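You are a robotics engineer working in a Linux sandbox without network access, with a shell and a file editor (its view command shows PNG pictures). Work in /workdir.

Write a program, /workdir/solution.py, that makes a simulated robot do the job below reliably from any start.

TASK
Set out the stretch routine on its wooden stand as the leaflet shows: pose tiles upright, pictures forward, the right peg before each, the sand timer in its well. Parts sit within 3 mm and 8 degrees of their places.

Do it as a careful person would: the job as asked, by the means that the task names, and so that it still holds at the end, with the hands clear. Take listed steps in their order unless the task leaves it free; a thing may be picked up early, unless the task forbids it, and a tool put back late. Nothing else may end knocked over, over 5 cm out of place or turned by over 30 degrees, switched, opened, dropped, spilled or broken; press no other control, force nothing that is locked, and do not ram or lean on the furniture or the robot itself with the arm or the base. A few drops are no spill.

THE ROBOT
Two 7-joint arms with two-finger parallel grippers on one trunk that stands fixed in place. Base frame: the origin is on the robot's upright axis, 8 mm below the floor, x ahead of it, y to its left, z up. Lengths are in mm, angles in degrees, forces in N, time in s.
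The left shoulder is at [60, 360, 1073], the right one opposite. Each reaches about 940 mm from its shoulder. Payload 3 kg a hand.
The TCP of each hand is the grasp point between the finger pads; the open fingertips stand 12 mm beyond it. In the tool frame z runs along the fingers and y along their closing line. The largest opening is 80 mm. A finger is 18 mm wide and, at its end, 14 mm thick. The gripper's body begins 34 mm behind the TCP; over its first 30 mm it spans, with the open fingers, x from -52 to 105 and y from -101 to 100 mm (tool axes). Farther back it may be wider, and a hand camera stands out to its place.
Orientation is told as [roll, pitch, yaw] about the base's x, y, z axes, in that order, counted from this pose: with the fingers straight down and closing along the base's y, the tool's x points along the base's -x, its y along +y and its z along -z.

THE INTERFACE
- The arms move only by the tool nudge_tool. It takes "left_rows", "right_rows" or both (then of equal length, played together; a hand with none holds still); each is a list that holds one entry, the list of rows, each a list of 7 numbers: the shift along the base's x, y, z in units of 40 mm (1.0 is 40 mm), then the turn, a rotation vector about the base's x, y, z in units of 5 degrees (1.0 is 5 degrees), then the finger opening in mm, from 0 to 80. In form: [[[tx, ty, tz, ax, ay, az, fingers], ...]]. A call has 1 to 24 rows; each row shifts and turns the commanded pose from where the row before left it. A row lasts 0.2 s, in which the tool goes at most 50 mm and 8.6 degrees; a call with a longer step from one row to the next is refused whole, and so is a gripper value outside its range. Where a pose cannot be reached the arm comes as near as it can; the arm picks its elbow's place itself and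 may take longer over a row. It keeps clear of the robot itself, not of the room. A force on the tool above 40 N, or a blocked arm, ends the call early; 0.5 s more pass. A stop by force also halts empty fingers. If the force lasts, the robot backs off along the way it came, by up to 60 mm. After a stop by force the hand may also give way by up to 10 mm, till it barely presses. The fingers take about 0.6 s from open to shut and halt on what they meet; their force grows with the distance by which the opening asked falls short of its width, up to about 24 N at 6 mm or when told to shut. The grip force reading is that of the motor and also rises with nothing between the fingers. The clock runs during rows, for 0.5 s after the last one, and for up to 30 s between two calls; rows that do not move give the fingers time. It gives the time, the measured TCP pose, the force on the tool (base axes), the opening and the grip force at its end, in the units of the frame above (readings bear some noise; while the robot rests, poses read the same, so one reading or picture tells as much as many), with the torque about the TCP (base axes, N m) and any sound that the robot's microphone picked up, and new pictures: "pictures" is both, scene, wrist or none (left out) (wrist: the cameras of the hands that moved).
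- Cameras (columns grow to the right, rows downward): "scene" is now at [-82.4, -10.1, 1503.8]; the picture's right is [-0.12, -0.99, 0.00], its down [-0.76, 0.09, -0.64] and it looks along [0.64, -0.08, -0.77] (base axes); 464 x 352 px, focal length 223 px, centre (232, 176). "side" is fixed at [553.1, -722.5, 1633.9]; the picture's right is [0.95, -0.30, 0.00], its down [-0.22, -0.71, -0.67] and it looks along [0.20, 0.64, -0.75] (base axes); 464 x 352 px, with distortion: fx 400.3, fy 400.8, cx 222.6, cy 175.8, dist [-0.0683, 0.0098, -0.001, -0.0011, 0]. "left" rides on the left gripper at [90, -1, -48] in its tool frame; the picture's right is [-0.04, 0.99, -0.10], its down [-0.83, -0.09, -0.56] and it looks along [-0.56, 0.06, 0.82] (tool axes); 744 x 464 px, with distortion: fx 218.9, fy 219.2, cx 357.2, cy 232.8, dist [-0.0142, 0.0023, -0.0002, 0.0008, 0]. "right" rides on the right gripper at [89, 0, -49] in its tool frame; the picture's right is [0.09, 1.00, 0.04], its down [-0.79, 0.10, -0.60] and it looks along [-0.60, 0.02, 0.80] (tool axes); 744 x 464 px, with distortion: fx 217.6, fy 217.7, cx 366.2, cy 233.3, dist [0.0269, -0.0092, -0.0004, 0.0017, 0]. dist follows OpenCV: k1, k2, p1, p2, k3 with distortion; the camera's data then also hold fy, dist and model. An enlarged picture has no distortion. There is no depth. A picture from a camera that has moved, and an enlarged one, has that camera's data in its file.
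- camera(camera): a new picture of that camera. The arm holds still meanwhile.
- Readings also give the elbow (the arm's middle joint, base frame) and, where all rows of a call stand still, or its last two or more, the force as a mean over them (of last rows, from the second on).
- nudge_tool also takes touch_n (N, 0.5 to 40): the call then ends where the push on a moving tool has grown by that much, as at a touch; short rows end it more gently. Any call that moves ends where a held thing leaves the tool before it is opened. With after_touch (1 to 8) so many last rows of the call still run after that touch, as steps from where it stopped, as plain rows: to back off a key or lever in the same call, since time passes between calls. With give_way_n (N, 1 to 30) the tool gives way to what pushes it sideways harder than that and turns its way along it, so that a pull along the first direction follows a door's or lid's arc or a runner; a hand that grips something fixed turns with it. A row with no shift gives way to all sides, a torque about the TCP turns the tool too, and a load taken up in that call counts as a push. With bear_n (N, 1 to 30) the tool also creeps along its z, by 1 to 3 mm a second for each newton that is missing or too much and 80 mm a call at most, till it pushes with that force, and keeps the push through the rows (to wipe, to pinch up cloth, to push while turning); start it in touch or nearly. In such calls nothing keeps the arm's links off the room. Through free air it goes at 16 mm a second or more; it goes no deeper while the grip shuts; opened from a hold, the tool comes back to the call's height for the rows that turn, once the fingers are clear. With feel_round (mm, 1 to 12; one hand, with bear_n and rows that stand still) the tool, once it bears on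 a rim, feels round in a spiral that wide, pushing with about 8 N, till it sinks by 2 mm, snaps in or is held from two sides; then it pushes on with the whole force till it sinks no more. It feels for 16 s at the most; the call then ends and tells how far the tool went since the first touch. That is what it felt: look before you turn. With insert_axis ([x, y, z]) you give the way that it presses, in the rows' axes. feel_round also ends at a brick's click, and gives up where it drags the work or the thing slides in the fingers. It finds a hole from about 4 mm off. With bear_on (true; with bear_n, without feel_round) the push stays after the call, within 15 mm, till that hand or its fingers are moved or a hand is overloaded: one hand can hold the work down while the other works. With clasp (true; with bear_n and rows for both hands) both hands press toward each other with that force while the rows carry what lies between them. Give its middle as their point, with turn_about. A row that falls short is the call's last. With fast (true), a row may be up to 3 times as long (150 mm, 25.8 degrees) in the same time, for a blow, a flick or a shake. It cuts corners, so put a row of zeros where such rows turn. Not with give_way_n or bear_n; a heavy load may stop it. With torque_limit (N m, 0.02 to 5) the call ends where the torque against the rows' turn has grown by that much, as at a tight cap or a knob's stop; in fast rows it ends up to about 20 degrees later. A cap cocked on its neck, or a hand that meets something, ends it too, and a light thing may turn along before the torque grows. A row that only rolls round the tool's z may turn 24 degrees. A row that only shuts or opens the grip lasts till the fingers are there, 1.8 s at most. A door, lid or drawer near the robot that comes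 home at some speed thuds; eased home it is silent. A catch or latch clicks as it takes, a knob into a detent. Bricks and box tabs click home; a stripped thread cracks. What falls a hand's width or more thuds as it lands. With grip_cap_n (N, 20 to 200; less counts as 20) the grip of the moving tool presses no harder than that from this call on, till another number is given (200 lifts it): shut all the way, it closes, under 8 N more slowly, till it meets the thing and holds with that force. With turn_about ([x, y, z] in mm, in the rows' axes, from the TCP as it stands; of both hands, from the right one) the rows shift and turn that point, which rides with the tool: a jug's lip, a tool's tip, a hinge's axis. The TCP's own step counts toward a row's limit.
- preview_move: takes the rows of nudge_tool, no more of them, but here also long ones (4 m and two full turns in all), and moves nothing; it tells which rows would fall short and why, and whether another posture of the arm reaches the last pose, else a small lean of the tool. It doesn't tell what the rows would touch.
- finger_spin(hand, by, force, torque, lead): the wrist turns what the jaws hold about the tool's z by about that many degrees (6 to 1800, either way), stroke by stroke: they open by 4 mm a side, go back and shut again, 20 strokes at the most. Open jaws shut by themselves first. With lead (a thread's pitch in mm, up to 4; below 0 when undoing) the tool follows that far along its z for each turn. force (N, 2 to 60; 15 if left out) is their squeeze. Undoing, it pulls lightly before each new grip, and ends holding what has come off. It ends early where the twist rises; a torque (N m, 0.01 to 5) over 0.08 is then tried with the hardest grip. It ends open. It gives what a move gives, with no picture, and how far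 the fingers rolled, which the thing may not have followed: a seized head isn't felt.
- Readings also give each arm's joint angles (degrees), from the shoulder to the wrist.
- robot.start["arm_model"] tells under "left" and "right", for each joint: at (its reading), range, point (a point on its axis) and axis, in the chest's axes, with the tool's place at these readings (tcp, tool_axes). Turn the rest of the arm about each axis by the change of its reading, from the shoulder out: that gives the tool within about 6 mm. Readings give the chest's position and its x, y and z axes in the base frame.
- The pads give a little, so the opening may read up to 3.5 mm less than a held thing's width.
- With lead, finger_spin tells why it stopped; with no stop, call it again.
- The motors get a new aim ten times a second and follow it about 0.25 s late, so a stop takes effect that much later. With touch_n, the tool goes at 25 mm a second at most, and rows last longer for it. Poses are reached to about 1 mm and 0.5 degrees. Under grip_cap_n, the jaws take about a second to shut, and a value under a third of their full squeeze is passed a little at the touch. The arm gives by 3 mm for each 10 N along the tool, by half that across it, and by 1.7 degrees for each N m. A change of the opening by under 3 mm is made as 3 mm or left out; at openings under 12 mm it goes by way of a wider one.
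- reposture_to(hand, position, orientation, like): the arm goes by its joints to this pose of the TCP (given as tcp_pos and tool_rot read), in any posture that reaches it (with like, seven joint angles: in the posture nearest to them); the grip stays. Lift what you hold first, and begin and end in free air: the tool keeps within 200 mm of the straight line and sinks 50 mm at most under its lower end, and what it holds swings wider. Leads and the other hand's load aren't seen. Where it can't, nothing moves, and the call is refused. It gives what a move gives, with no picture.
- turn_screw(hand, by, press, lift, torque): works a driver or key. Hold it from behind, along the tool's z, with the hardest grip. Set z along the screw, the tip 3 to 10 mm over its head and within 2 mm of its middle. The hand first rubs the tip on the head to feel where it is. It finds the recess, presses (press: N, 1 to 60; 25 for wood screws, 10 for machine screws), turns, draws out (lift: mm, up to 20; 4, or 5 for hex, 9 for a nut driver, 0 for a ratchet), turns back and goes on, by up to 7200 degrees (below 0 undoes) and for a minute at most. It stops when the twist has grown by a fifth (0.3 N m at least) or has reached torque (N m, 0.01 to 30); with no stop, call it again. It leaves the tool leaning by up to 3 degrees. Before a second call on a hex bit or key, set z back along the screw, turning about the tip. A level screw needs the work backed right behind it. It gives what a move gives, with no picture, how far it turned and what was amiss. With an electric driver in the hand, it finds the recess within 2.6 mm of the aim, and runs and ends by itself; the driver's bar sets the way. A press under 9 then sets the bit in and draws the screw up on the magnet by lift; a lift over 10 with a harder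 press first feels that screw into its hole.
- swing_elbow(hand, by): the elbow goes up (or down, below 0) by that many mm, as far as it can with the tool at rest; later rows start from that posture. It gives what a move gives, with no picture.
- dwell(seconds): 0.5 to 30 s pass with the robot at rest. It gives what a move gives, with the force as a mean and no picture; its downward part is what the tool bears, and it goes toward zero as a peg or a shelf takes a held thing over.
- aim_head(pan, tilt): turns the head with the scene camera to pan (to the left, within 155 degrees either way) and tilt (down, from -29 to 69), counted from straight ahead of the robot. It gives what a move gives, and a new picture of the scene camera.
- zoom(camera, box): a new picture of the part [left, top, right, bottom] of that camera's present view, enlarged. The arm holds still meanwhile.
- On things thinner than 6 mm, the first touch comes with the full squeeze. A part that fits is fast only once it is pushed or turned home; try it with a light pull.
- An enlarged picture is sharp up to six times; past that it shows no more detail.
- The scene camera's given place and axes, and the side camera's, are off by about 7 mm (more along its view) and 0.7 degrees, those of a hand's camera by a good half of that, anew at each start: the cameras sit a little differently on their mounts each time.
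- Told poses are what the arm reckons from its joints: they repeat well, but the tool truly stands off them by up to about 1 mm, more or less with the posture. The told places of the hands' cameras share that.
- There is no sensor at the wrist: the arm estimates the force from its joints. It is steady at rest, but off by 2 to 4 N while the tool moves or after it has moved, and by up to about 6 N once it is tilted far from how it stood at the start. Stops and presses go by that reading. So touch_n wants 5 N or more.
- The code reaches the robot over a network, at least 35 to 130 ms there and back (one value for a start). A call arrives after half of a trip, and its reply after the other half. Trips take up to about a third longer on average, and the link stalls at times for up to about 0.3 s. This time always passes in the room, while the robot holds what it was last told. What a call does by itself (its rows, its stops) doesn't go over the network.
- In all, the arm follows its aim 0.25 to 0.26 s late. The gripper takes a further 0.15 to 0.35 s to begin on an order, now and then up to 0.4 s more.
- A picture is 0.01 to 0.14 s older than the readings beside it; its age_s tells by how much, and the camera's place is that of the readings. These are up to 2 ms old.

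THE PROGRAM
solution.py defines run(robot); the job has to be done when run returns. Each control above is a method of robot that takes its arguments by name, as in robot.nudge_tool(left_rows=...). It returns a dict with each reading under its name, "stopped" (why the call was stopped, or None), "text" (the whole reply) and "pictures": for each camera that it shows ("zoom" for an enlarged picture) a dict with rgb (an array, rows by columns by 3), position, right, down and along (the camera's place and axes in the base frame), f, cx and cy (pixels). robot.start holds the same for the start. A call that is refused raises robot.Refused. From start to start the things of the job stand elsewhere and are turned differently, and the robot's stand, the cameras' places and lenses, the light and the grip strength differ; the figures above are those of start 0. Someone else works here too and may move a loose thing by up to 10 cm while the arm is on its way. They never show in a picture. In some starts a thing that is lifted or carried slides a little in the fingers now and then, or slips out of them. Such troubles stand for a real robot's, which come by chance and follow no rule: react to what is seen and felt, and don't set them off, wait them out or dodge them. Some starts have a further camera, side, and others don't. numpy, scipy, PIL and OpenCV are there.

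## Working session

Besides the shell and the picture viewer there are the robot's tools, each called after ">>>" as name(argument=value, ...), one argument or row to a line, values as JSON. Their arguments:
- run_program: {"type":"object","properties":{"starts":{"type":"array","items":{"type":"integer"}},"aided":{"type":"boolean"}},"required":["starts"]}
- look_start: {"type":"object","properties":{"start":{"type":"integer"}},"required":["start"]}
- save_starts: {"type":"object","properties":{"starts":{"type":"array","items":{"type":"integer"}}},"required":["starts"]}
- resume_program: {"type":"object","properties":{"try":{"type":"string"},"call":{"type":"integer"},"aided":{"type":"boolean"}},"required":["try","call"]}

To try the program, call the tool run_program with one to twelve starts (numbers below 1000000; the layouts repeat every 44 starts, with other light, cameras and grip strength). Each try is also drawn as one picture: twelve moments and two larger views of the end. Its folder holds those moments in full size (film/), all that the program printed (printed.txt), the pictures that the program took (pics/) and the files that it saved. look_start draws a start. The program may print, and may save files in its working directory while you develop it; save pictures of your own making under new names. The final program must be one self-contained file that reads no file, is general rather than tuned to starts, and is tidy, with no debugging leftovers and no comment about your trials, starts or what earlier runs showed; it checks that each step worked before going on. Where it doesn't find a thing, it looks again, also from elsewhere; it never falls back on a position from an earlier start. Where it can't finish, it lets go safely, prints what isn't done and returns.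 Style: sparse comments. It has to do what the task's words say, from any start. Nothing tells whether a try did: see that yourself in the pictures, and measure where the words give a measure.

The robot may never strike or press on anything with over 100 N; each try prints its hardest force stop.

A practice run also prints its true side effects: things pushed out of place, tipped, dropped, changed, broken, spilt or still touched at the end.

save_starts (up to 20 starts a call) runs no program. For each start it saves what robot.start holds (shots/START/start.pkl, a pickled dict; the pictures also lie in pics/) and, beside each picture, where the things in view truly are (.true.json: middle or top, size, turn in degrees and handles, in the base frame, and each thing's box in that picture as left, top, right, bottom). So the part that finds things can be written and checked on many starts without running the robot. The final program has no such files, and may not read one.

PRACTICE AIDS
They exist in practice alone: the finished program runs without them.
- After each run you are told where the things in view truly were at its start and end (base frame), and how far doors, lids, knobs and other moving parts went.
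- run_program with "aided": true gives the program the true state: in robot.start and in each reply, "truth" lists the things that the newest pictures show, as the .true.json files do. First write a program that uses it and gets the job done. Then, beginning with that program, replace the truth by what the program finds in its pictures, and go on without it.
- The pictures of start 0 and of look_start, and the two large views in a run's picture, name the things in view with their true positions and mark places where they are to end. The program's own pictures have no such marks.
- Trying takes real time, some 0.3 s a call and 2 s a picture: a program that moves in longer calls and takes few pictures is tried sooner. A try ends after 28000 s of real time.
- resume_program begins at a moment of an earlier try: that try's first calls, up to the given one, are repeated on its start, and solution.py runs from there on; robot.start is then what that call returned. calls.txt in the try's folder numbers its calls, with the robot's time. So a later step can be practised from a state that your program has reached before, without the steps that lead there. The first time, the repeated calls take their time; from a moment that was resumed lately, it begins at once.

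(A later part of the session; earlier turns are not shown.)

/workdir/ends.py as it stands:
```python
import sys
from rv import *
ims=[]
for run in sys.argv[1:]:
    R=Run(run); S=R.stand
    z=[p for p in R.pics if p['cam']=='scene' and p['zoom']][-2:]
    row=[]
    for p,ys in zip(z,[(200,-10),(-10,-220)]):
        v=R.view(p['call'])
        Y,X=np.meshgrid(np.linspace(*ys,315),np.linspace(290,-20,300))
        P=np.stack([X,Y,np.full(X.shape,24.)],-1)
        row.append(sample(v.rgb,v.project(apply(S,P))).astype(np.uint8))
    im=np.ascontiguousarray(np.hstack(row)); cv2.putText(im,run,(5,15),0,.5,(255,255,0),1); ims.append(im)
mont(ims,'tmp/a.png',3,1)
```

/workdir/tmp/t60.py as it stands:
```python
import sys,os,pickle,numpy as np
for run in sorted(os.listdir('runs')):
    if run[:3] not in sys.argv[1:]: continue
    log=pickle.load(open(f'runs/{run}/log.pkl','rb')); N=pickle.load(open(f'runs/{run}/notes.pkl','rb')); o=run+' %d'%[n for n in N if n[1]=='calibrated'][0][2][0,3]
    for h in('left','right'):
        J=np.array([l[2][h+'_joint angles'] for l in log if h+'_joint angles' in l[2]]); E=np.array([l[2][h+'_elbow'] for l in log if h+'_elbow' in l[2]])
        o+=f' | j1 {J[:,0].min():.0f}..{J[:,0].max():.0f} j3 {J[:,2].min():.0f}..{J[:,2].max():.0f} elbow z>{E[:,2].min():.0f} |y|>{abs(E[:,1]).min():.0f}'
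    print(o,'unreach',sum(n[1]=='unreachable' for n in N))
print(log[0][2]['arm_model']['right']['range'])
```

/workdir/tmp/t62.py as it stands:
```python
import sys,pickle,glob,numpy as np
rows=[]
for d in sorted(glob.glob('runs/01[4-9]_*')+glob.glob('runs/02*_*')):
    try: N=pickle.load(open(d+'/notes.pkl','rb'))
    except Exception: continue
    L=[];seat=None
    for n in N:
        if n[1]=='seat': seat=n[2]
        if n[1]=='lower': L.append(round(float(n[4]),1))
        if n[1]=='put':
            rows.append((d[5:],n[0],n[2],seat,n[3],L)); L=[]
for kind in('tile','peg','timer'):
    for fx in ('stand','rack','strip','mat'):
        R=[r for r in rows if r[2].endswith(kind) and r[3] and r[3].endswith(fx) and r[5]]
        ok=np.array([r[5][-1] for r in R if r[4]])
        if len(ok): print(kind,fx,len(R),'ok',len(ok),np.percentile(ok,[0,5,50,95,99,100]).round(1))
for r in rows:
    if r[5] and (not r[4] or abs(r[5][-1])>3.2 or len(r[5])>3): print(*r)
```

>>> run_program(
  starts=[132,133,64,62,142,143,144,145,146,147,148,149],
)

```text
start 132: the program ran to its end; ended at 1388 s after 763 calls; force stops 0; side effects: none; picture: runs/021_start132/film.png
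truly, at the start (base frame, mm): cobra pose tile middle [714.0, 132.0, 839.0], turned -96.0 degrees; left twist pose tile middle [838.0, 119.0, 839.0], turned 84.0 degrees; right twist pose tile middle [776.0, 126.0, 839.0], turned 84.0 degrees; half plank pose tile middle [722.0, -375.0, 839.0], turned 84.0 degrees; child pose tile middle [784.0, -382.0, 839.0], turned 84.0 degrees; down dog pose tile middle [574.0, -362.0, 836.0], turned 91.0 degrees; tall kneeling pose tile middle [661.0, -369.0, 839.0], turned -96.0 degrees; side bend pose tile middle [653.0, 139.0, 839.0], turned 85.0 degrees; breath peg middle [625.0, -6.0, 821.0], turned -96.0 degrees; breath peg middle [616.0, -89.0, 821.0], turned -96.0 degrees; breath peg middle [603.0, -215.0, 821.0], turned -96.0 degrees; breath peg middle [669.0, 56.0, 806.0], turned 118.0 degrees; breath peg middle [607.0, -173.0, 821.0], turned 174.0 degrees; breath peg middle [616.0, -305.0, 817.0], turned 172.0 degrees; breath peg middle [621.0, -48.0, 821.0], turned -96.0 degrees; breath peg middle [612.0, -131.0, 821.0], turned 99.0 degrees
truly, at the end (base frame, mm): cobra pose tile middle [835.0, 12.0, 872.0], turned -96.0 degrees; left twist pose tile middle [827.0, -61.0, 872.0], turned -97.0 degrees; right twist pose tile middle [819.0, -134.0, 872.0], turned -96.0 degrees; half plank pose tile middle [811.0, -208.0, 872.0], turned -97.0 degrees; child pose tile middle [771.0, 20.0, 844.0], turned -96.0 degrees; down dog pose tile middle [764.0, -54.0, 844.0], turned -96.0 degrees; tall kneeling pose tile middle [756.0, -128.0, 844.0], turned -96.0 degrees; side bend pose tile middle [748.0, -201.0, 844.0], turned -96.0 degrees; breath peg middle [803.0, 16.0, 855.0], turned -98.0 degrees; breath peg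 middle [795.0, -58.0, 855.0], turned -96.0 degrees; breath peg middle [724.0, -125.0, 827.0], turned -96.0 degrees; breath peg middle [740.0, 22.0, 827.0], turned 41.0 degrees; breath peg middle [780.0, -205.0, 855.0], turned -171.0 degrees; breath peg middle [716.0, -198.0, 827.0], turned 91.0 degrees; breath peg middle [788.0, -131.0, 855.0], turned -91.0 degrees; breath peg middle [732.0, -51.0, 827.0], turned 100.0 degrees
the black peg does not seem to be where it was
the red peg does not go into its seat
real 1910 in calls 1380 cpu 265

start 133: the program ran to its end; ended at 1007 s after 591 calls; force stops 0; side effects: none; picture: runs/021_start133/film.png
truly, at the start (base frame, mm): cobra pose tile middle [552.0, -268.0, 853.0], turned -96.0 degrees; left twist pose tile middle [786.0, 216.0, 853.0], turned 83.0 degrees; right twist pose tile middle [601.0, 234.0, 853.0], turned 86.0 degrees; half plank pose tile middle [663.0, 228.0, 853.0], turned -96.0 degrees; child pose tile middle [676.0, -280.0, 853.0], turned 84.0 degrees; down dog pose tile middle [614.0, -274.0, 853.0], turned 84.0 degrees; tall kneeling pose tile middle [724.0, 222.0, 853.0], turned -96.0 degrees; side bend pose tile middle [737.0, -286.0, 853.0], turned 84.0 degrees; breath peg middle [537.0, 117.0, 816.0], turned -81.0 degrees; breath peg middle [567.0, 5.0, 835.0], turned -132.0 degrees; breath peg middle [558.0, -78.0, 835.0], turned 0.0 degrees; breath peg middle [562.0, 160.0, 831.0], turned -83.0 degrees; breath peg middle [550.0, -162.0, 835.0], turned 57.0 degrees; breath peg middle [554.0, -120.0, 835.0], turned -110.0 degrees; breath peg middle [571.0, 47.0, 835.0], turned -164.0 degrees; breath peg middle [563.0, -36.0, 835.0], turned 105.0 degrees
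truly, at the end (base frame, mm): cobra pose tile middle [785.0, 109.0, 886.0], turned -96.0 degrees; left twist pose tile middle [777.0, 36.0, 886.0], turned -96.0 degrees; right twist pose tile middle [770.0, -38.0, 886.0], turned -96.0 degrees; half plank pose tile middle [763.0, -112.0, 886.0], turned -96.0 degrees; child pose tile middle [721.0, 115.0, 858.0], turned -96.0 degrees; down dog pose tile middle [714.0, 42.0, 858.0], turned -95.0 degrees; tall kneeling pose tile middle [706.0, -33.0, 858.0], turned -96.0 degrees; side bend pose tile middle [699.0, -105.0, 858.0], turned -95.0 degrees; breath peg middle [667.0, -103.0, 841.0], turned 53.0 degrees; breath peg middle [745.0, 38.0, 869.0], turned -133.0 degrees; breath peg middle [738.0, -35.0, 869.0], turned 0.0 degrees; breath peg middle [731.0, -109.0, 869.0], turned -90.0 degrees; breath peg middle [689.0, 118.0, 841.0], turned 73.0 degrees; breath peg middle [682.0, 45.0, 841.0], turned -92.0 degrees; breath peg middle [675.0, -29.0, 841.0], turned -165.0 degrees; breath peg middle [752.0, 112.0, 869.0], turned 103.0 degrees
truly, parts that move: middle bench drawer slides from 0 (shut) to 360 (open) mm: 0 at the start, 0 to 0 on the way, 0 at the end
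real 1307 in calls 983 cpu 104

start 64: the program ran to its end; ended at 813 s after 482 calls; force stops 0; side effects: none; picture: runs/021_start64/film.png
truly, at the start (base frame, mm): cobra pose tile middle [618.0, -269.0, 855.0], turned -91.0 degrees; left twist pose tile middle [689.0, 234.0, 855.0], turned -91.0 degrees; right twist pose tile middle [742.0, -271.0, 855.0], turned -91.0 degrees; half plank pose tile middle [565.0, 236.0, 855.0], turned -91.0 degrees; child pose tile middle [680.0, -270.0, 855.0], turned -91.0 degrees; down dog pose tile middle [751.0, 233.0, 855.0], turned -91.0 degrees; tall kneeling pose tile middle [627.0, 235.0, 855.0], turned -91.0 degrees; side bend pose tile middle [556.0, -268.0, 855.0], turned -91.0 degrees; breath peg middle [550.0, 89.0, 837.0], turned -91.0 degrees; breath peg middle [569.0, 2.0, 833.0], turned 21.0 degrees; breath peg middle [547.0, -121.0, 837.0], turned -91.0 degrees; breath peg middle [557.0, 157.0, 833.0], turned 164.0 degrees; breath peg middle [547.0, -79.0, 837.0], turned -91.0 degrees; breath peg middle [546.0, -163.0, 837.0], turned -91.0 degrees; breath peg middle [571.0, 44.0, 833.0], turned 141.0 degrees; breath peg middle [548.0, -37.0, 837.0], turned -91.0 degrees
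truly, at the end (base frame, mm): cobra pose tile middle [758.0, 125.0, 888.0], turned -92.0 degrees; left twist pose tile middle [757.0, 51.0, 888.0], turned -92.0 degrees; right twist pose tile middle [756.0, -22.0, 888.0], turned -91.0 degrees; half plank pose tile middle [754.0, -97.0, 888.0], turned -91.0 degrees; child pose tile middle [694.0, 127.0, 860.0], turned -91.0 degrees; down dog pose tile middle [693.0, 53.0, 860.0], turned -91.0 degrees; tall kneeling pose tile middle [692.0, -21.0, 860.0], turned -91.0 degrees; side bend pose tile middle [690.0, -96.0, 860.0], turned -91.0 degrees; breath peg middle [661.0, 53.0, 843.0], turned -90.0 degrees; breath peg middle [659.0, -21.0, 843.0], turned -163.0 degrees; breath peg middle [724.0, 52.0, 871.0], turned -92.0 degrees; breath peg middle [662.0, 127.0, 843.0], turned -87.0 degrees; breath peg middle [722.0, -96.0, 871.0], turned -88.0 degrees; breath peg middle [726.0, 126.0, 871.0], turned -91.0 degrees; breath peg middle [723.0, -22.0, 871.0], turned 138.0 degrees; breath peg middle [659.0, -95.0, 843.0], turned -75.0 degrees
real 1149 in calls 814 cpu 120

start 62: the program ran to its end; ended at 1589 s after 932 calls; force stops 0; side effects: none; picture: runs/021_start62/film.png
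truly, at the start (base frame, mm): cobra pose tile middle [820.0, -184.0, 849.0], turned 96.0 degrees; left twist pose tile middle [943.0, -170.0, 849.0], turned 96.0 degrees; right twist pose tile middle [704.0, 311.0, 849.0], turned 96.0 degrees; half plank pose tile middle [758.0, -191.0, 849.0], turned 96.0 degrees; child pose tile middle [765.0, 317.0, 849.0], turned -84.0 degrees; down dog pose tile middle [889.0, 331.0, 849.0], turned 96.0 degrees; tall kneeling pose tile middle [827.0, 324.0, 849.0], turned -84.0 degrees; side bend pose tile middle [881.0, -177.0, 849.0], turned 96.0 degrees; breath peg middle [703.0, 205.0, 831.0], turned 2.0 degrees; breath peg middle [717.0, 80.0, 831.0], turned 58.0 degrees; breath peg middle [708.0, 163.0, 831.0], turned -153.0 degrees; breath peg middle [730.0, -46.0, 831.0], turned -66.0 degrees; breath peg middle [721.0, 38.0, 831.0], turned -122.0 degrees; breath peg middle [766.0, -119.0, 817.0], turned -129.0 degrees; breath peg middle [726.0, -4.0, 831.0], turned 28.0 degrees; breath peg middle [712.0, 121.0, 831.0], turned -149.0 degrees
truly, at the end (base frame, mm): cobra pose tile middle [907.0, 226.0, 882.0], turned -83.0 degrees; left twist pose tile middle [915.0, 153.0, 882.0], turned -83.0 degrees; right twist pose tile middle [924.0, 80.0, 882.0], turned -84.0 degrees; half plank pose tile middle [932.0, 6.0, 882.0], turned -83.0 degrees; child pose tile middle [843.0, 219.0, 854.0], turned -83.0 degrees; down dog pose tile middle [852.0, 146.0, 854.0], turned -83.0 degrees; tall kneeling pose tile middle [860.0, 73.0, 854.0], turned -83.0 degrees; side bend pose tile middle [869.0, -1.0, 854.0], turned -83.0 degrees; breath peg middle [820.0, 142.0, 837.0], turned -11.0 degrees; breath peg middle [883.0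, 149.0, 865.0], turned 56.0 degrees; breath peg middle [829.0, 69.0, 837.0], turned -158.0 degrees; breath peg middle [900.0, 2.0, 865.0], turned -47.0 degrees; breath peg middle [811.0, 215.0, 837.0], turned -123.0 degrees; breath peg middle [837.0, -5.0, 837.0], turned -13.0 degrees; breath peg middle [892.0, 76.0, 865.0], turned 27.0 degrees; breath peg middle [875.0, 223.0, 865.0], turned -148.0 degrees
the red peg has slipped out of the fingers
the red peg could not be lifted safely
real 1910 in calls 1532 cpu 177

start 142: the program ran to its end; ended at 913 s after 545 calls; force stops 0; side effects: none; picture: runs/021_start142/film.png
truly, at the start (base frame, mm): cobra pose tile middle [728.0, 221.0, 842.0], turned 86.0 degrees; left twist pose tile middle [666.0, 225.0, 842.0], turned -94.0 degrees; right twist pose tile middle [632.0, -278.0, 842.0], turned -94.0 degrees; half plank pose tile middle [570.0, -273.0, 842.0], turned 86.0 degrees; child pose tile middle [694.0, -282.0, 842.0], turned 86.0 degrees; down dog pose tile middle [756.0, -286.0, 842.0], turned 86.0 degrees; tall kneeling pose tile middle [790.0, 217.0, 842.0], turned 86.0 degrees; side bend pose tile middle [605.0, 229.0, 842.0], turned 86.0 degrees; breath peg middle [577.0, 0.0, 824.0], turned 26.0 degrees; breath peg middle [582.0, 84.0, 824.0], turned 101.0 degrees; breath peg middle [568.0, -126.0, 824.0], turned 98.0 degrees; breath peg middle [585.0, 126.0, 824.0], turned 46.0 degrees; breath peg middle [565.0, -168.0, 824.0], turned 135.0 degrees; breath peg middle [571.0, -84.0, 824.0], turned -162.0 degrees; breath peg middle [580.0, 42.0, 824.0], turned -157.0 degrees; breath peg middle [574.0, -42.0, 824.0], turned 92.0 degrees
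truly, at the end (base frame, mm): cobra pose tile middle [791.0, 109.0, 875.0], turned -94.0 degrees; left twist pose tile middle [787.0, 36.0, 875.0], turned -95.0 degrees; right twist pose tile middle [782.0, -38.0, 875.0], turned -94.0 degrees; half plank pose tile middle [776.0, -113.0, 875.0], turned -94.0 degrees; child pose tile middle [728.0, 114.0, 847.0], turned -94.0 degrees; down dog pose tile middle [723.0, 40.0, 847.0], turned -93.0 degrees; tall kneeling pose tile middle [717.0, -34.0, 847.0], turned -94.0 degrees; side bend pose tile middle [712.0, -108.0, 847.0], turned -94.0 degrees; breath peg middle [759.0, 112.0, 858.0], turned 26.0 degrees; breath peg middle [750.0, -36.0, 858.0], turned 101.0 degrees; breath peg middle [755.0, 38.0, 858.0], turned 98.0 degrees; breath peg middle [696.0, 116.0, 830.0], turned 46.0 degrees; breath peg middle [744.0, -110.0, 858.0], turned 133.0 degrees; breath peg middle [691.0, 43.0, 830.0], turned -163.0 degrees; breath peg middle [685.0, -31.0, 830.0], turned -156.0 degrees; breath peg middle [680.0, -106.0, 830.0], turned 110.0 degrees
real 1061 in calls 909 cpu 61

start 143: the program ran to its end; ended at 1102 s after 658 calls; force stops 0; side effects: none; picture: runs/021_start143/film.png
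truly, at the start (base frame, mm): cobra pose tile middle [662.0, -122.0, 857.0], turned -84.0 degrees; left twist pose tile middle [847.0, -102.0, 857.0], turned -84.0 degrees; right twist pose tile middle [669.0, 386.0, 857.0], turned -84.0 degrees; half plank pose tile middle [792.0, 399.0, 857.0], turned -84.0 degrees; child pose tile middle [723.0, -115.0, 857.0], turned 96.0 degrees; down dog pose tile middle [607.0, 379.0, 857.0], turned -84.0 degrees; tall kneeling pose tile middle [785.0, -108.0, 857.0], turned -84.0 degrees; side bend pose tile middle [730.0, 393.0, 857.0], turned 96.0 degrees; breath peg middle [616.0, 190.0, 839.0], turned -62.0 degrees; breath peg middle [611.0, 232.0, 839.0], turned 128.0 degrees; breath peg middle [634.0, 23.0, 839.0], turned 71.0 degrees; breath peg middle [631.0, 265.0, 835.0], turned 105.0 degrees; breath peg middle [620.0, 148.0, 839.0], turned 104.0 degrees; breath peg middle [629.0, 65.0, 839.0], turned -73.0 degrees; breath peg middle [638.0, -19.0, 839.0], turned 107.0 degrees; breath peg middle [625.0, 107.0, 839.0], turned 64.0 degrees
truly, at the end (base frame, mm): cobra pose tile middle [813.0, 294.0, 890.0], turned -84.0 degrees; left twist pose tile middle [821.0, 221.0, 890.0], turned -84.0 degrees; right twist pose tile middle [829.0, 147.0, 890.0], turned -84.0 degrees; half plank pose tile middle [837.0, 74.0, 890.0], turned -84.0 degrees; child pose tile middle [749.0, 287.0, 862.0], turned -84.0 degrees; down dog pose tile middle [757.0, 213.0, 862.0], turned -84.0 degrees; tall kneeling pose tile middle [765.0, 139.0, 862.0], turned -84.0 degrees; side bend pose tile middle [773.0, 67.0, 862.0], turned -84.0 degrees; breath peg middle [725.0, 210.0, 845.0], turned -48.0 degrees; breath peg middle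 [733.0, 137.0, 845.0], turned 127.0 degrees; breath peg middle [797.0, 143.0, 873.0], turned 81.0 degrees; breath peg middle [717.0, 283.0, 845.0], turned 103.0 degrees; breath peg middle [805.0, 70.0, 873.0], turned 117.0 degrees; breath peg middle [781.0, 290.0, 873.0], turned -71.0 degrees; breath peg middle [789.0, 217.0, 873.0], turned 107.0 degrees; breath peg middle [741.0, 63.0, 845.0], turned 34.0 degrees
the white sand timer does not seem to be where it was
the red peg has slipped out of the fingers
real 1569 in calls 1038 cpu 242

start 144: the program ran to its end; ended at 1151 s after 694 calls; force stops 0; side effects: none; picture: runs/021_start144/film.png
truly, at the start (base frame, mm): cobra pose tile middle [845.0, -278.0, 849.0], turned 92.0 degrees; left twist pose tile middle [721.0, -282.0, 849.0], turned -88.0 degrees; right twist pose tile middle [830.0, 226.0, 849.0], turned 92.0 degrees; half plank pose tile middle [907.0, -276.0, 849.0], turned 92.0 degrees; child pose tile middle [706.0, 222.0, 849.0], turned 92.0 degrees; down dog pose tile middle [892.0, 228.0, 849.0], turned 92.0 degrees; tall kneeling pose tile middle [783.0, -280.0, 849.0], turned 92.0 degrees; side bend pose tile middle [768.0, 224.0, 849.0], turned -88.0 degrees; breath peg middle [697.0, 117.0, 831.0], turned -133.0 degrees; breath peg middle [701.0, -9.0, 831.0], turned 98.0 degrees; breath peg middle [704.0, -135.0, 831.0], turned 67.0 degrees; breath peg middle [700.0, 33.0, 831.0], turned -12.0 degrees; breath peg middle [703.0, -93.0, 831.0], turned 90.0 degrees; breath peg middle [706.0, -177.0, 831.0], turned 41.0 degrees; breath peg middle [698.0, 75.0, 831.0], turned -13.0 degrees; breath peg middle [702.0, -51.0, 831.0], turned -163.0 degrees
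truly, at the end (base frame, mm): cobra pose tile middle [904.0, 121.0, 882.0], turned -89.0 degrees; left twist pose tile middle [906.0, 47.0, 882.0], turned -88.0 degrees; right twist pose tile middle [908.0, -27.0, 882.0], turned -88.0 degrees; half plank pose tile middle [910.0, -100.0, 882.0], turned -88.0 degrees; child pose tile middle [840.0, 120.0, 854.0], turned -88.0 degrees; down dog pose tile middle [842.0, 46.0, 854.0], turned -89.0 degrees; tall kneeling pose tile middle [844.0, -29.0, 854.0], turned -88.0 degrees; side bend pose tile middle [846.0, -102.0, 854.0], turned -88.0 degrees; breath peg middle [814.0, -103.0, 837.0], turned -119.0 degrees; breath peg middle [876.0, -28.0, 865.0], turned 98.0 degrees; breath peg middle [813.0, -29.0, 837.0], turned 67.0 degrees; breath peg middle [878.0, -102.0, 865.0], turned -14.0 degrees; breath peg middle [808.0, 118.0, 837.0], turned 88.0 degrees; breath peg middle [810.0, 44.0, 837.0], turned 41.0 degrees; breath peg middle [874.0, 46.0, 865.0], turned -13.0 degrees; breath peg middle [872.0, 120.0, 865.0], turned -162.0 degrees
real 1352 in calls 1176 cpu 75

start 145: the program ran to its end; ended at 1105 s after 667 calls; force stops 0; side effects: none; picture: runs/021_start145/film.png
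truly, at the start (base frame, mm): cobra pose tile middle [763.0, 330.0, 851.0], turned -89.0 degrees; left twist pose tile middle [712.0, -176.0, 851.0], turned 91.0 degrees; right twist pose tile middle [825.0, 331.0, 851.0], turned 91.0 degrees; half plank pose tile middle [836.0, -173.0, 851.0], turned -89.0 degrees; child pose tile middle [678.0, 334.0, 848.0], turned -91.0 degrees; down dog pose tile middle [774.0, -174.0, 851.0], turned 91.0 degrees; tall kneeling pose tile middle [887.0, 332.0, 851.0], turned -89.0 degrees; side bend pose tile middle [898.0, -172.0, 851.0], turned 91.0 degrees; breath peg middle [692.0, 181.0, 833.0], turned -89.0 degrees; breath peg middle [698.0, -71.0, 833.0], turned 13.0 degrees; breath peg middle [696.0, 13.0, 833.0], turned 11.0 degrees; breath peg middle [692.0, 263.0, 829.0], turned 46.0 degrees; breath peg middle [697.0, -29.0, 833.0], turned -93.0 degrees; breath peg middle [693.0, 139.0, 833.0], turned 161.0 degrees; breath peg middle [694.0, 97.0, 833.0], turned 44.0 degrees; breath peg middle [732.0, 61.0, 819.0], turned 91.0 degrees
truly, at the end (base frame, mm): cobra pose tile middle [898.0, 226.0, 884.0], turned -88.0 degrees; left twist pose tile middle [900.0, 152.0, 884.0], turned -89.0 degrees; right twist pose tile middle [901.0, 78.0, 884.0], turned -89.0 degrees; half plank pose tile middle [903.0, 4.0, 884.0], turned -88.0 degrees; child pose tile middle [834.0, 224.0, 856.0], turned -89.0 degrees; down dog pose tile middle [836.0, 151.0, 856.0], turned -89.0 degrees; tall kneeling pose tile middle [838.0, 76.0, 856.0], turned -89.0 degrees; side bend pose tile middle [839.0, 2.0, 856.0], turned -89.0 degrees; breath peg middle [866.0, 225.0, 867.0], turned -103.0 degrees; breath peg middle [868.0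, 151.0, 867.0], turned 15.0 degrees; breath peg middle [870.0, 77.0, 867.0], turned 10.0 degrees; breath peg middle [802.0, 223.0, 839.0], turned 4.0 degrees; breath peg middle [871.0, 3.0, 867.0], turned -93.0 degrees; breath peg middle [804.0, 149.0, 839.0], turned 146.0 degrees; breath peg middle [805.0, 76.0, 839.0], turned 29.0 degrees; breath peg middle [807.0, 2.0, 839.0], turned 46.0 degrees
real 1473 in calls 1121 cpu 117

start 146: the program ran to its end; ended at 946 s after 562 calls; force stops 0; side effects: none; picture: runs/021_start146/film.png
truly, at the start (base frame, mm): cobra pose tile middle [660.0, 292.0, 848.0], turned -94.0 degrees; left twist pose tile middle [629.0, -211.0, 848.0], turned 86.0 degrees; right twist pose tile middle [691.0, -215.0, 848.0], turned 87.0 degrees; half plank pose tile middle [753.0, -219.0, 848.0], turned -93.0 degrees; child pose tile middle [598.0, 296.0, 848.0], turned -93.0 degrees; down dog pose tile middle [567.0, -207.0, 848.0], turned -94.0 degrees; tall kneeling pose tile middle [784.0, 284.0, 848.0], turned -94.0 degrees; side bend pose tile middle [722.0, 288.0, 848.0], turned 85.0 degrees; breath peg middle [575.0, 108.0, 830.0], turned 139.0 degrees; breath peg middle [572.0, 66.0, 830.0], turned -92.0 degrees; breath peg middle [564.0, -60.0, 830.0], turned -94.0 degrees; breath peg middle [566.0, 216.0, 826.0], turned -44.0 degrees; breath peg middle [567.0, -18.0, 830.0], turned 178.0 degrees; breath peg middle [558.0, -124.0, 830.0], turned 119.0 degrees; breath peg middle [577.0, 150.0, 830.0], turned 89.0 degrees; breath peg middle [594.0, 24.0, 826.0], turned 90.0 degrees
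truly, at the end (base frame, mm): cobra pose tile middle [787.0, 176.0, 881.0], turned -94.0 degrees; left twist pose tile middle [781.0, 102.0, 881.0], turned -94.0 degrees; right twist pose tile middle [778.0, 30.0, 881.0], turned -94.0 degrees; half plank pose tile middle [773.0, -45.0, 881.0], turned -93.0 degrees; child pose tile middle [722.0, 181.0, 853.0], turned -94.0 degrees; down dog pose tile middle [718.0, 107.0, 853.0], turned -93.0 degrees; tall kneeling pose tile middle [713.0, 34.0, 853.0], turned -94.0 degrees; side bend pose tile middle [709.0, -41.0, 853.0], turned -93.0 degrees; breath peg middle [754.0, 179.0, 864.0], turned 126.0 degrees; breath peg middle [749.0, 105.0, 864.0], turned -92.0 degrees; breath peg middle [746.0, 31.0, 864.0], turned -94.0 degrees; breath peg middle [690.0, 183.0, 836.0], turned -32.0 degrees; breath peg middle [740.0, -43.0, 864.0], turned 177.0 degrees; breath peg middle [677.0, -39.0, 836.0], turned -151.0 degrees; breath peg middle [681.0, 35.0, 836.0], turned 90.0 degrees; breath peg middle [686.0, 109.0, 836.0], turned 81.0 degrees
the red peg does not seem to be where it was
real 1365 in calls 900 cpu 177

start 147: the program ran to its end; ended at 1058 s after 649 calls; force stops 0; side effects: none; picture: runs/021_start147/film.png
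truly, at the start (base frame, mm): cobra pose tile middle [734.0, -196.0, 844.0], turned -84.0 degrees; left twist pose tile middle [746.0, 312.0, 844.0], turned -84.0 degrees; right twist pose tile middle [858.0, -183.0, 844.0], turned -84.0 degrees; half plank pose tile middle [622.0, 300.0, 844.0], turned -84.0 degrees; child pose tile middle [796.0, -189.0, 844.0], turned -84.0 degrees; down dog pose tile middle [808.0, 318.0, 844.0], turned -84.0 degrees; tall kneeling pose tile middle [684.0, 306.0, 844.0], turned -84.0 degrees; side bend pose tile middle [673.0, -202.0, 844.0], turned -84.0 degrees; breath peg middle [625.0, 152.0, 826.0], turned -84.0 degrees; breath peg middle [634.0, 69.0, 826.0], turned -84.0 degrees; breath peg middle [646.0, -57.0, 826.0], turned -84.0 degrees; breath peg middle [646.0, 230.0, 812.0], turned 144.0 degrees; breath peg middle [642.0, -15.0, 826.0], turned -84.0 degrees; breath peg middle [670.0, -83.0, 822.0], turned 33.0 degrees; breath peg middle [629.0, 110.0, 826.0], turned -84.0 degrees; breath peg middle [660.0, 29.0, 822.0], turned -112.0 degrees
truly, at the end (base frame, mm): cobra pose tile middle [827.0, 212.0, 877.0], turned -85.0 degrees; left twist pose tile middle [835.0, 140.0, 877.0], turned -85.0 degrees; right twist pose tile middle [842.0, 66.0, 877.0], turned -84.0 degrees; half plank pose tile middle [849.0, -8.0, 877.0], turned -84.0 degrees; child pose tile middle [764.0, 207.0, 849.0], turned -85.0 degrees; down dog pose tile middle [771.0, 133.0, 849.0], turned -83.0 degrees; tall kneeling pose tile middle [778.0, 59.0, 849.0], turned -84.0 degrees; side bend pose tile middle [786.0, -14.0, 849.0], turned -84.0 degrees; breath peg middle [739.0, 130.0, 832.0], turned -87.0 degrees; breath peg middle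 [802.0, 136.0, 860.0], turned -85.0 degrees; breath peg middle [747.0, 56.0, 832.0], turned -69.0 degrees; breath peg middle [731.0, 203.0, 832.0], turned -25.0 degrees; breath peg middle [817.0, -11.0, 860.0], turned -85.0 degrees; breath peg middle [754.0, -18.0, 832.0], turned 53.0 degrees; breath peg middle [810.0, 63.0, 860.0], turned -84.0 degrees; breath peg middle [795.0, 209.0, 860.0], turned -115.0 degrees
real 1420 in calls 1006 cpu 171

start 148: the program ran to its end; ended at 878 s after 517 calls; force stops 0; side effects: none; picture: runs/021_start148/film.png
truly, at the start (base frame, mm): cobra pose tile middle [715.0, 138.0, 857.0], turned 86.0 degrees; left twist pose tile middle [777.0, 133.0, 857.0], turned -94.0 degrees; right twist pose tile middle [556.0, -356.0, 857.0], turned 86.0 degrees; half plank pose tile middle [679.0, -365.0, 857.0], turned -94.0 degrees; child pose tile middle [653.0, 142.0, 857.0], turned 84.0 degrees; down dog pose tile middle [741.0, -369.0, 857.0], turned 86.0 degrees; tall kneeling pose tile middle [592.0, 147.0, 857.0], turned 86.0 degrees; side bend pose tile middle [617.0, -360.0, 857.0], turned 86.0 degrees; breath peg middle [569.0, 1.0, 839.0], turned 62.0 degrees; breath peg middle [563.0, -83.0, 839.0], turned -94.0 degrees; breath peg middle [554.0, -208.0, 839.0], turned -94.0 degrees; breath peg middle [603.0, 77.0, 835.0], turned 145.0 degrees; breath peg middle [557.0, -167.0, 839.0], turned -94.0 degrees; breath peg middle [568.0, -303.0, 835.0], turned -91.0 degrees; breath peg middle [566.0, -41.0, 839.0], turned -26.0 degrees; breath peg middle [560.0, -125.0, 839.0], turned 111.0 degrees
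truly, at the end (base frame, mm): cobra pose tile middle [778.0, 26.0, 890.0], turned -94.0 degrees; left twist pose tile middle [773.0, -47.0, 890.0], turned -95.0 degrees; right twist pose tile middle [768.0, -122.0, 890.0], turned -95.0 degrees; half plank pose tile middle [762.0, -195.0, 890.0], turned -94.0 degrees; child pose tile middle [714.0, 31.0, 862.0], turned -94.0 degrees; down dog pose tile middle [709.0, -42.0, 862.0], turned -94.0 degrees; tall kneeling pose tile middle [704.0, -117.0, 862.0], turned -94.0 degrees; side bend pose tile middle [699.0, -190.0, 862.0], turned -94.0 degrees; breath peg middle [746.0, 29.0, 873.0], turned 63.0 degrees; breath peg middle [736.0, -119.0, 873.0], turned -94.0 degrees; breath peg middle [741.0, -46.0, 873.0], turned -95.0 degrees; breath peg middle [730.0, -193.0, 873.0], turned 141.0 degrees; breath peg middle [682.0, 33.0, 845.0], turned -92.0 degrees; breath peg middle [667.0, -188.0, 845.0], turned 167.0 degrees; breath peg middle [672.0, -114.0, 845.0], turned -37.0 degrees; breath peg middle [677.0, -41.0, 845.0], turned 112.0 degrees
real 1229 in calls 880 cpu 108

start 149: the program ran to its end; ended at 775 s after 484 calls; force stops 0; side effects: none; picture: runs/021_start149/film.png
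truly, at the start (base frame, mm): cobra pose tile middle [709.0, -153.0, 854.0], turned -85.0 degrees; left twist pose tile middle [731.0, 355.0, 854.0], turned -85.0 degrees; right twist pose tile middle [833.0, -143.0, 854.0], turned -85.0 degrees; half plank pose tile middle [608.0, 345.0, 854.0], turned -85.0 degrees; child pose tile middle [771.0, -148.0, 854.0], turned -85.0 degrees; down dog pose tile middle [793.0, 360.0, 854.0], turned -85.0 degrees; tall kneeling pose tile middle [669.0, 350.0, 854.0], turned -85.0 degrees; side bend pose tile middle [647.0, -158.0, 854.0], turned -85.0 degrees; breath peg middle [607.0, 197.0, 836.0], turned -85.0 degrees; breath peg middle [614.0, 114.0, 836.0], turned -85.0 degrees; breath peg middle [624.0, -12.0, 836.0], turned -85.0 degrees; breath peg middle [604.0, 239.0, 836.0], turned -85.0 degrees; breath peg middle [621.0, 30.0, 836.0], turned -85.0 degrees; breath peg middle [668.0, -96.0, 832.0], turned 68.0 degrees; breath peg middle [611.0, 156.0, 836.0], turned -85.0 degrees; breath peg middle [617.0, 72.0, 836.0], turned -85.0 degrees
truly, at the end (base frame, mm): cobra pose tile middle [810.0, 254.0, 887.0], turned -85.0 degrees; left twist pose tile middle [816.0, 180.0, 887.0], turned -85.0 degrees; right twist pose tile middle [822.0, 107.0, 887.0], turned -86.0 degrees; half plank pose tile middle [828.0, 32.0, 887.0], turned -86.0 degrees; child pose tile middle [746.0, 248.0, 859.0], turned -85.0 degrees; down dog pose tile middle [753.0, 174.0, 859.0], turned -85.0 degrees; tall kneeling pose tile middle [758.0, 101.0, 859.0], turned -85.0 degrees; side bend pose tile middle [764.0, 28.0, 859.0], turned -85.0 degrees; breath peg middle [720.0, 172.0, 842.0], turned -87.0 degrees; breath peg middle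 [790.0, 103.0, 870.0], turned -100.0 degrees; breath peg middle [784.0, 177.0, 870.0], turned -86.0 degrees; breath peg middle [714.0, 246.0, 842.0], turned -9.0 degrees; breath peg middle [796.0, 29.0, 870.0], turned -84.0 degrees; breath peg middle [732.0, 25.0, 842.0], turned 55.0 degrees; breath peg middle [726.0, 99.0, 842.0], turned -86.0 degrees; breath peg middle [778.0, 251.0, 870.0], turned -88.0 degrees
real 1063 in calls 770 cpu 92
```

```bash
cd /workdir && OMP_NUM_THREADS=1 python ends.py $(ls runs | grep ^021_) && python tmp/t60.py 021 | cut -c1-170 && python tmp/t62.py | grep "^021" | cut -c1-150
```

```text
021_start132 718 | j1 -143..77 j3 -52..132 elbow z>1125 |y|>91 | j1 -50..141 j3 -118..57 elbow z>1144 |y|>48 unreach 0
021_start133 668 | j1 -39..44 j3 -26..48 elbow z>1131 |y|>120 | j1 -43..72 j3 -49..47 elbow z>1148 |y|>140 unreach 0
021_start142 679 | j1 -42..68 j3 -44..44 elbow z>1179 |y|>87 | j1 -35..40 j3 -30..44 elbow z>1155 |y|>169 unreach 0
021_start143 726 | j1 -35..65 j3 -40..40 elbow z>1148 |y|>148 | j1 -32..72 j3 -29..38 elbow z>1119 |y|>83 unreach 0
021_start144 805 | j1 -41..36 j3 -28..35 elbow z>1119 |y|>161 | j1 -36..45 j3 -34..34 elbow z>1105 |y|>143 unreach 0
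021_start145 799 | j1 -54..58 j3 -28..40 elbow z>1095 |y|>125 | j1 -37..38 j3 -25..36 elbow z>1122 |y|>209 unreach 0
021_start146 675 | j1 -34..54 j3 -30..43 elbow z>1164 |y|>133 | j1 -33..51 j3 -41..50 elbow z>1128 |y|>102 unreach 0
021_start147 740 | j1 -32..71 j3 -63..43 elbow z>1162 |y|>108 | j1 -31..66 j3 -36..38 elbow z>1125 |y|>102 unreach 0
021_start148 666 | j1 -44..38 j3 -24..46 elbow z>1188 |y|>166 | j1 -30..34 j3 -30..48 elbow z>1136 |y|>175 unreach 0
021_start149 720 | j1 -67..57 j3 -52..64 elbow z>1121 |y|>143 | j1 -24..71 j3 -39..40 elbow z>1120 |y|>136 unreach 0
021_start62 822 | j1 -49..54 j3 -36..32 elbow z>1093 |y|>147 | j1 -40..49 j3 -38..35 elbow z>1094 |y|>127 unreach 0
021_start64 652 | j1 -19..61 j3 -29..44 elbow z>1126 |y|>115 | j1 -24..52 j3 -32..35 elbow z>1205 |y|>132 unreach 0
[[-164.0, 164.0], [-99.0, 99.0], [-164.0, 164.0], [6.0, 174.0], [-164.0, 164.0], [-33.0, 179.0], [-209.0, 119.0]]
021_start132 585 red peg wood stand False [14.2, 14.3, 14.3, 14.0, 14.0, 14.3, 13.8]
021_start132 611 red peg wood strip True [13.4, 11.9, 11.3, 9.3, 8.7, 6.0, 5.2, 1.4]
021_start132 696 red peg wood strip True [15.5, 15.7, 14.1, 0.8]
021_start147 454 black peg wood stand True [-2.0, -3.4]
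021_start62 416 orange tile wood stand True [-2.6, -11.5]
021_start62 670 white peg wood stand True [3.3, 3.3]
```

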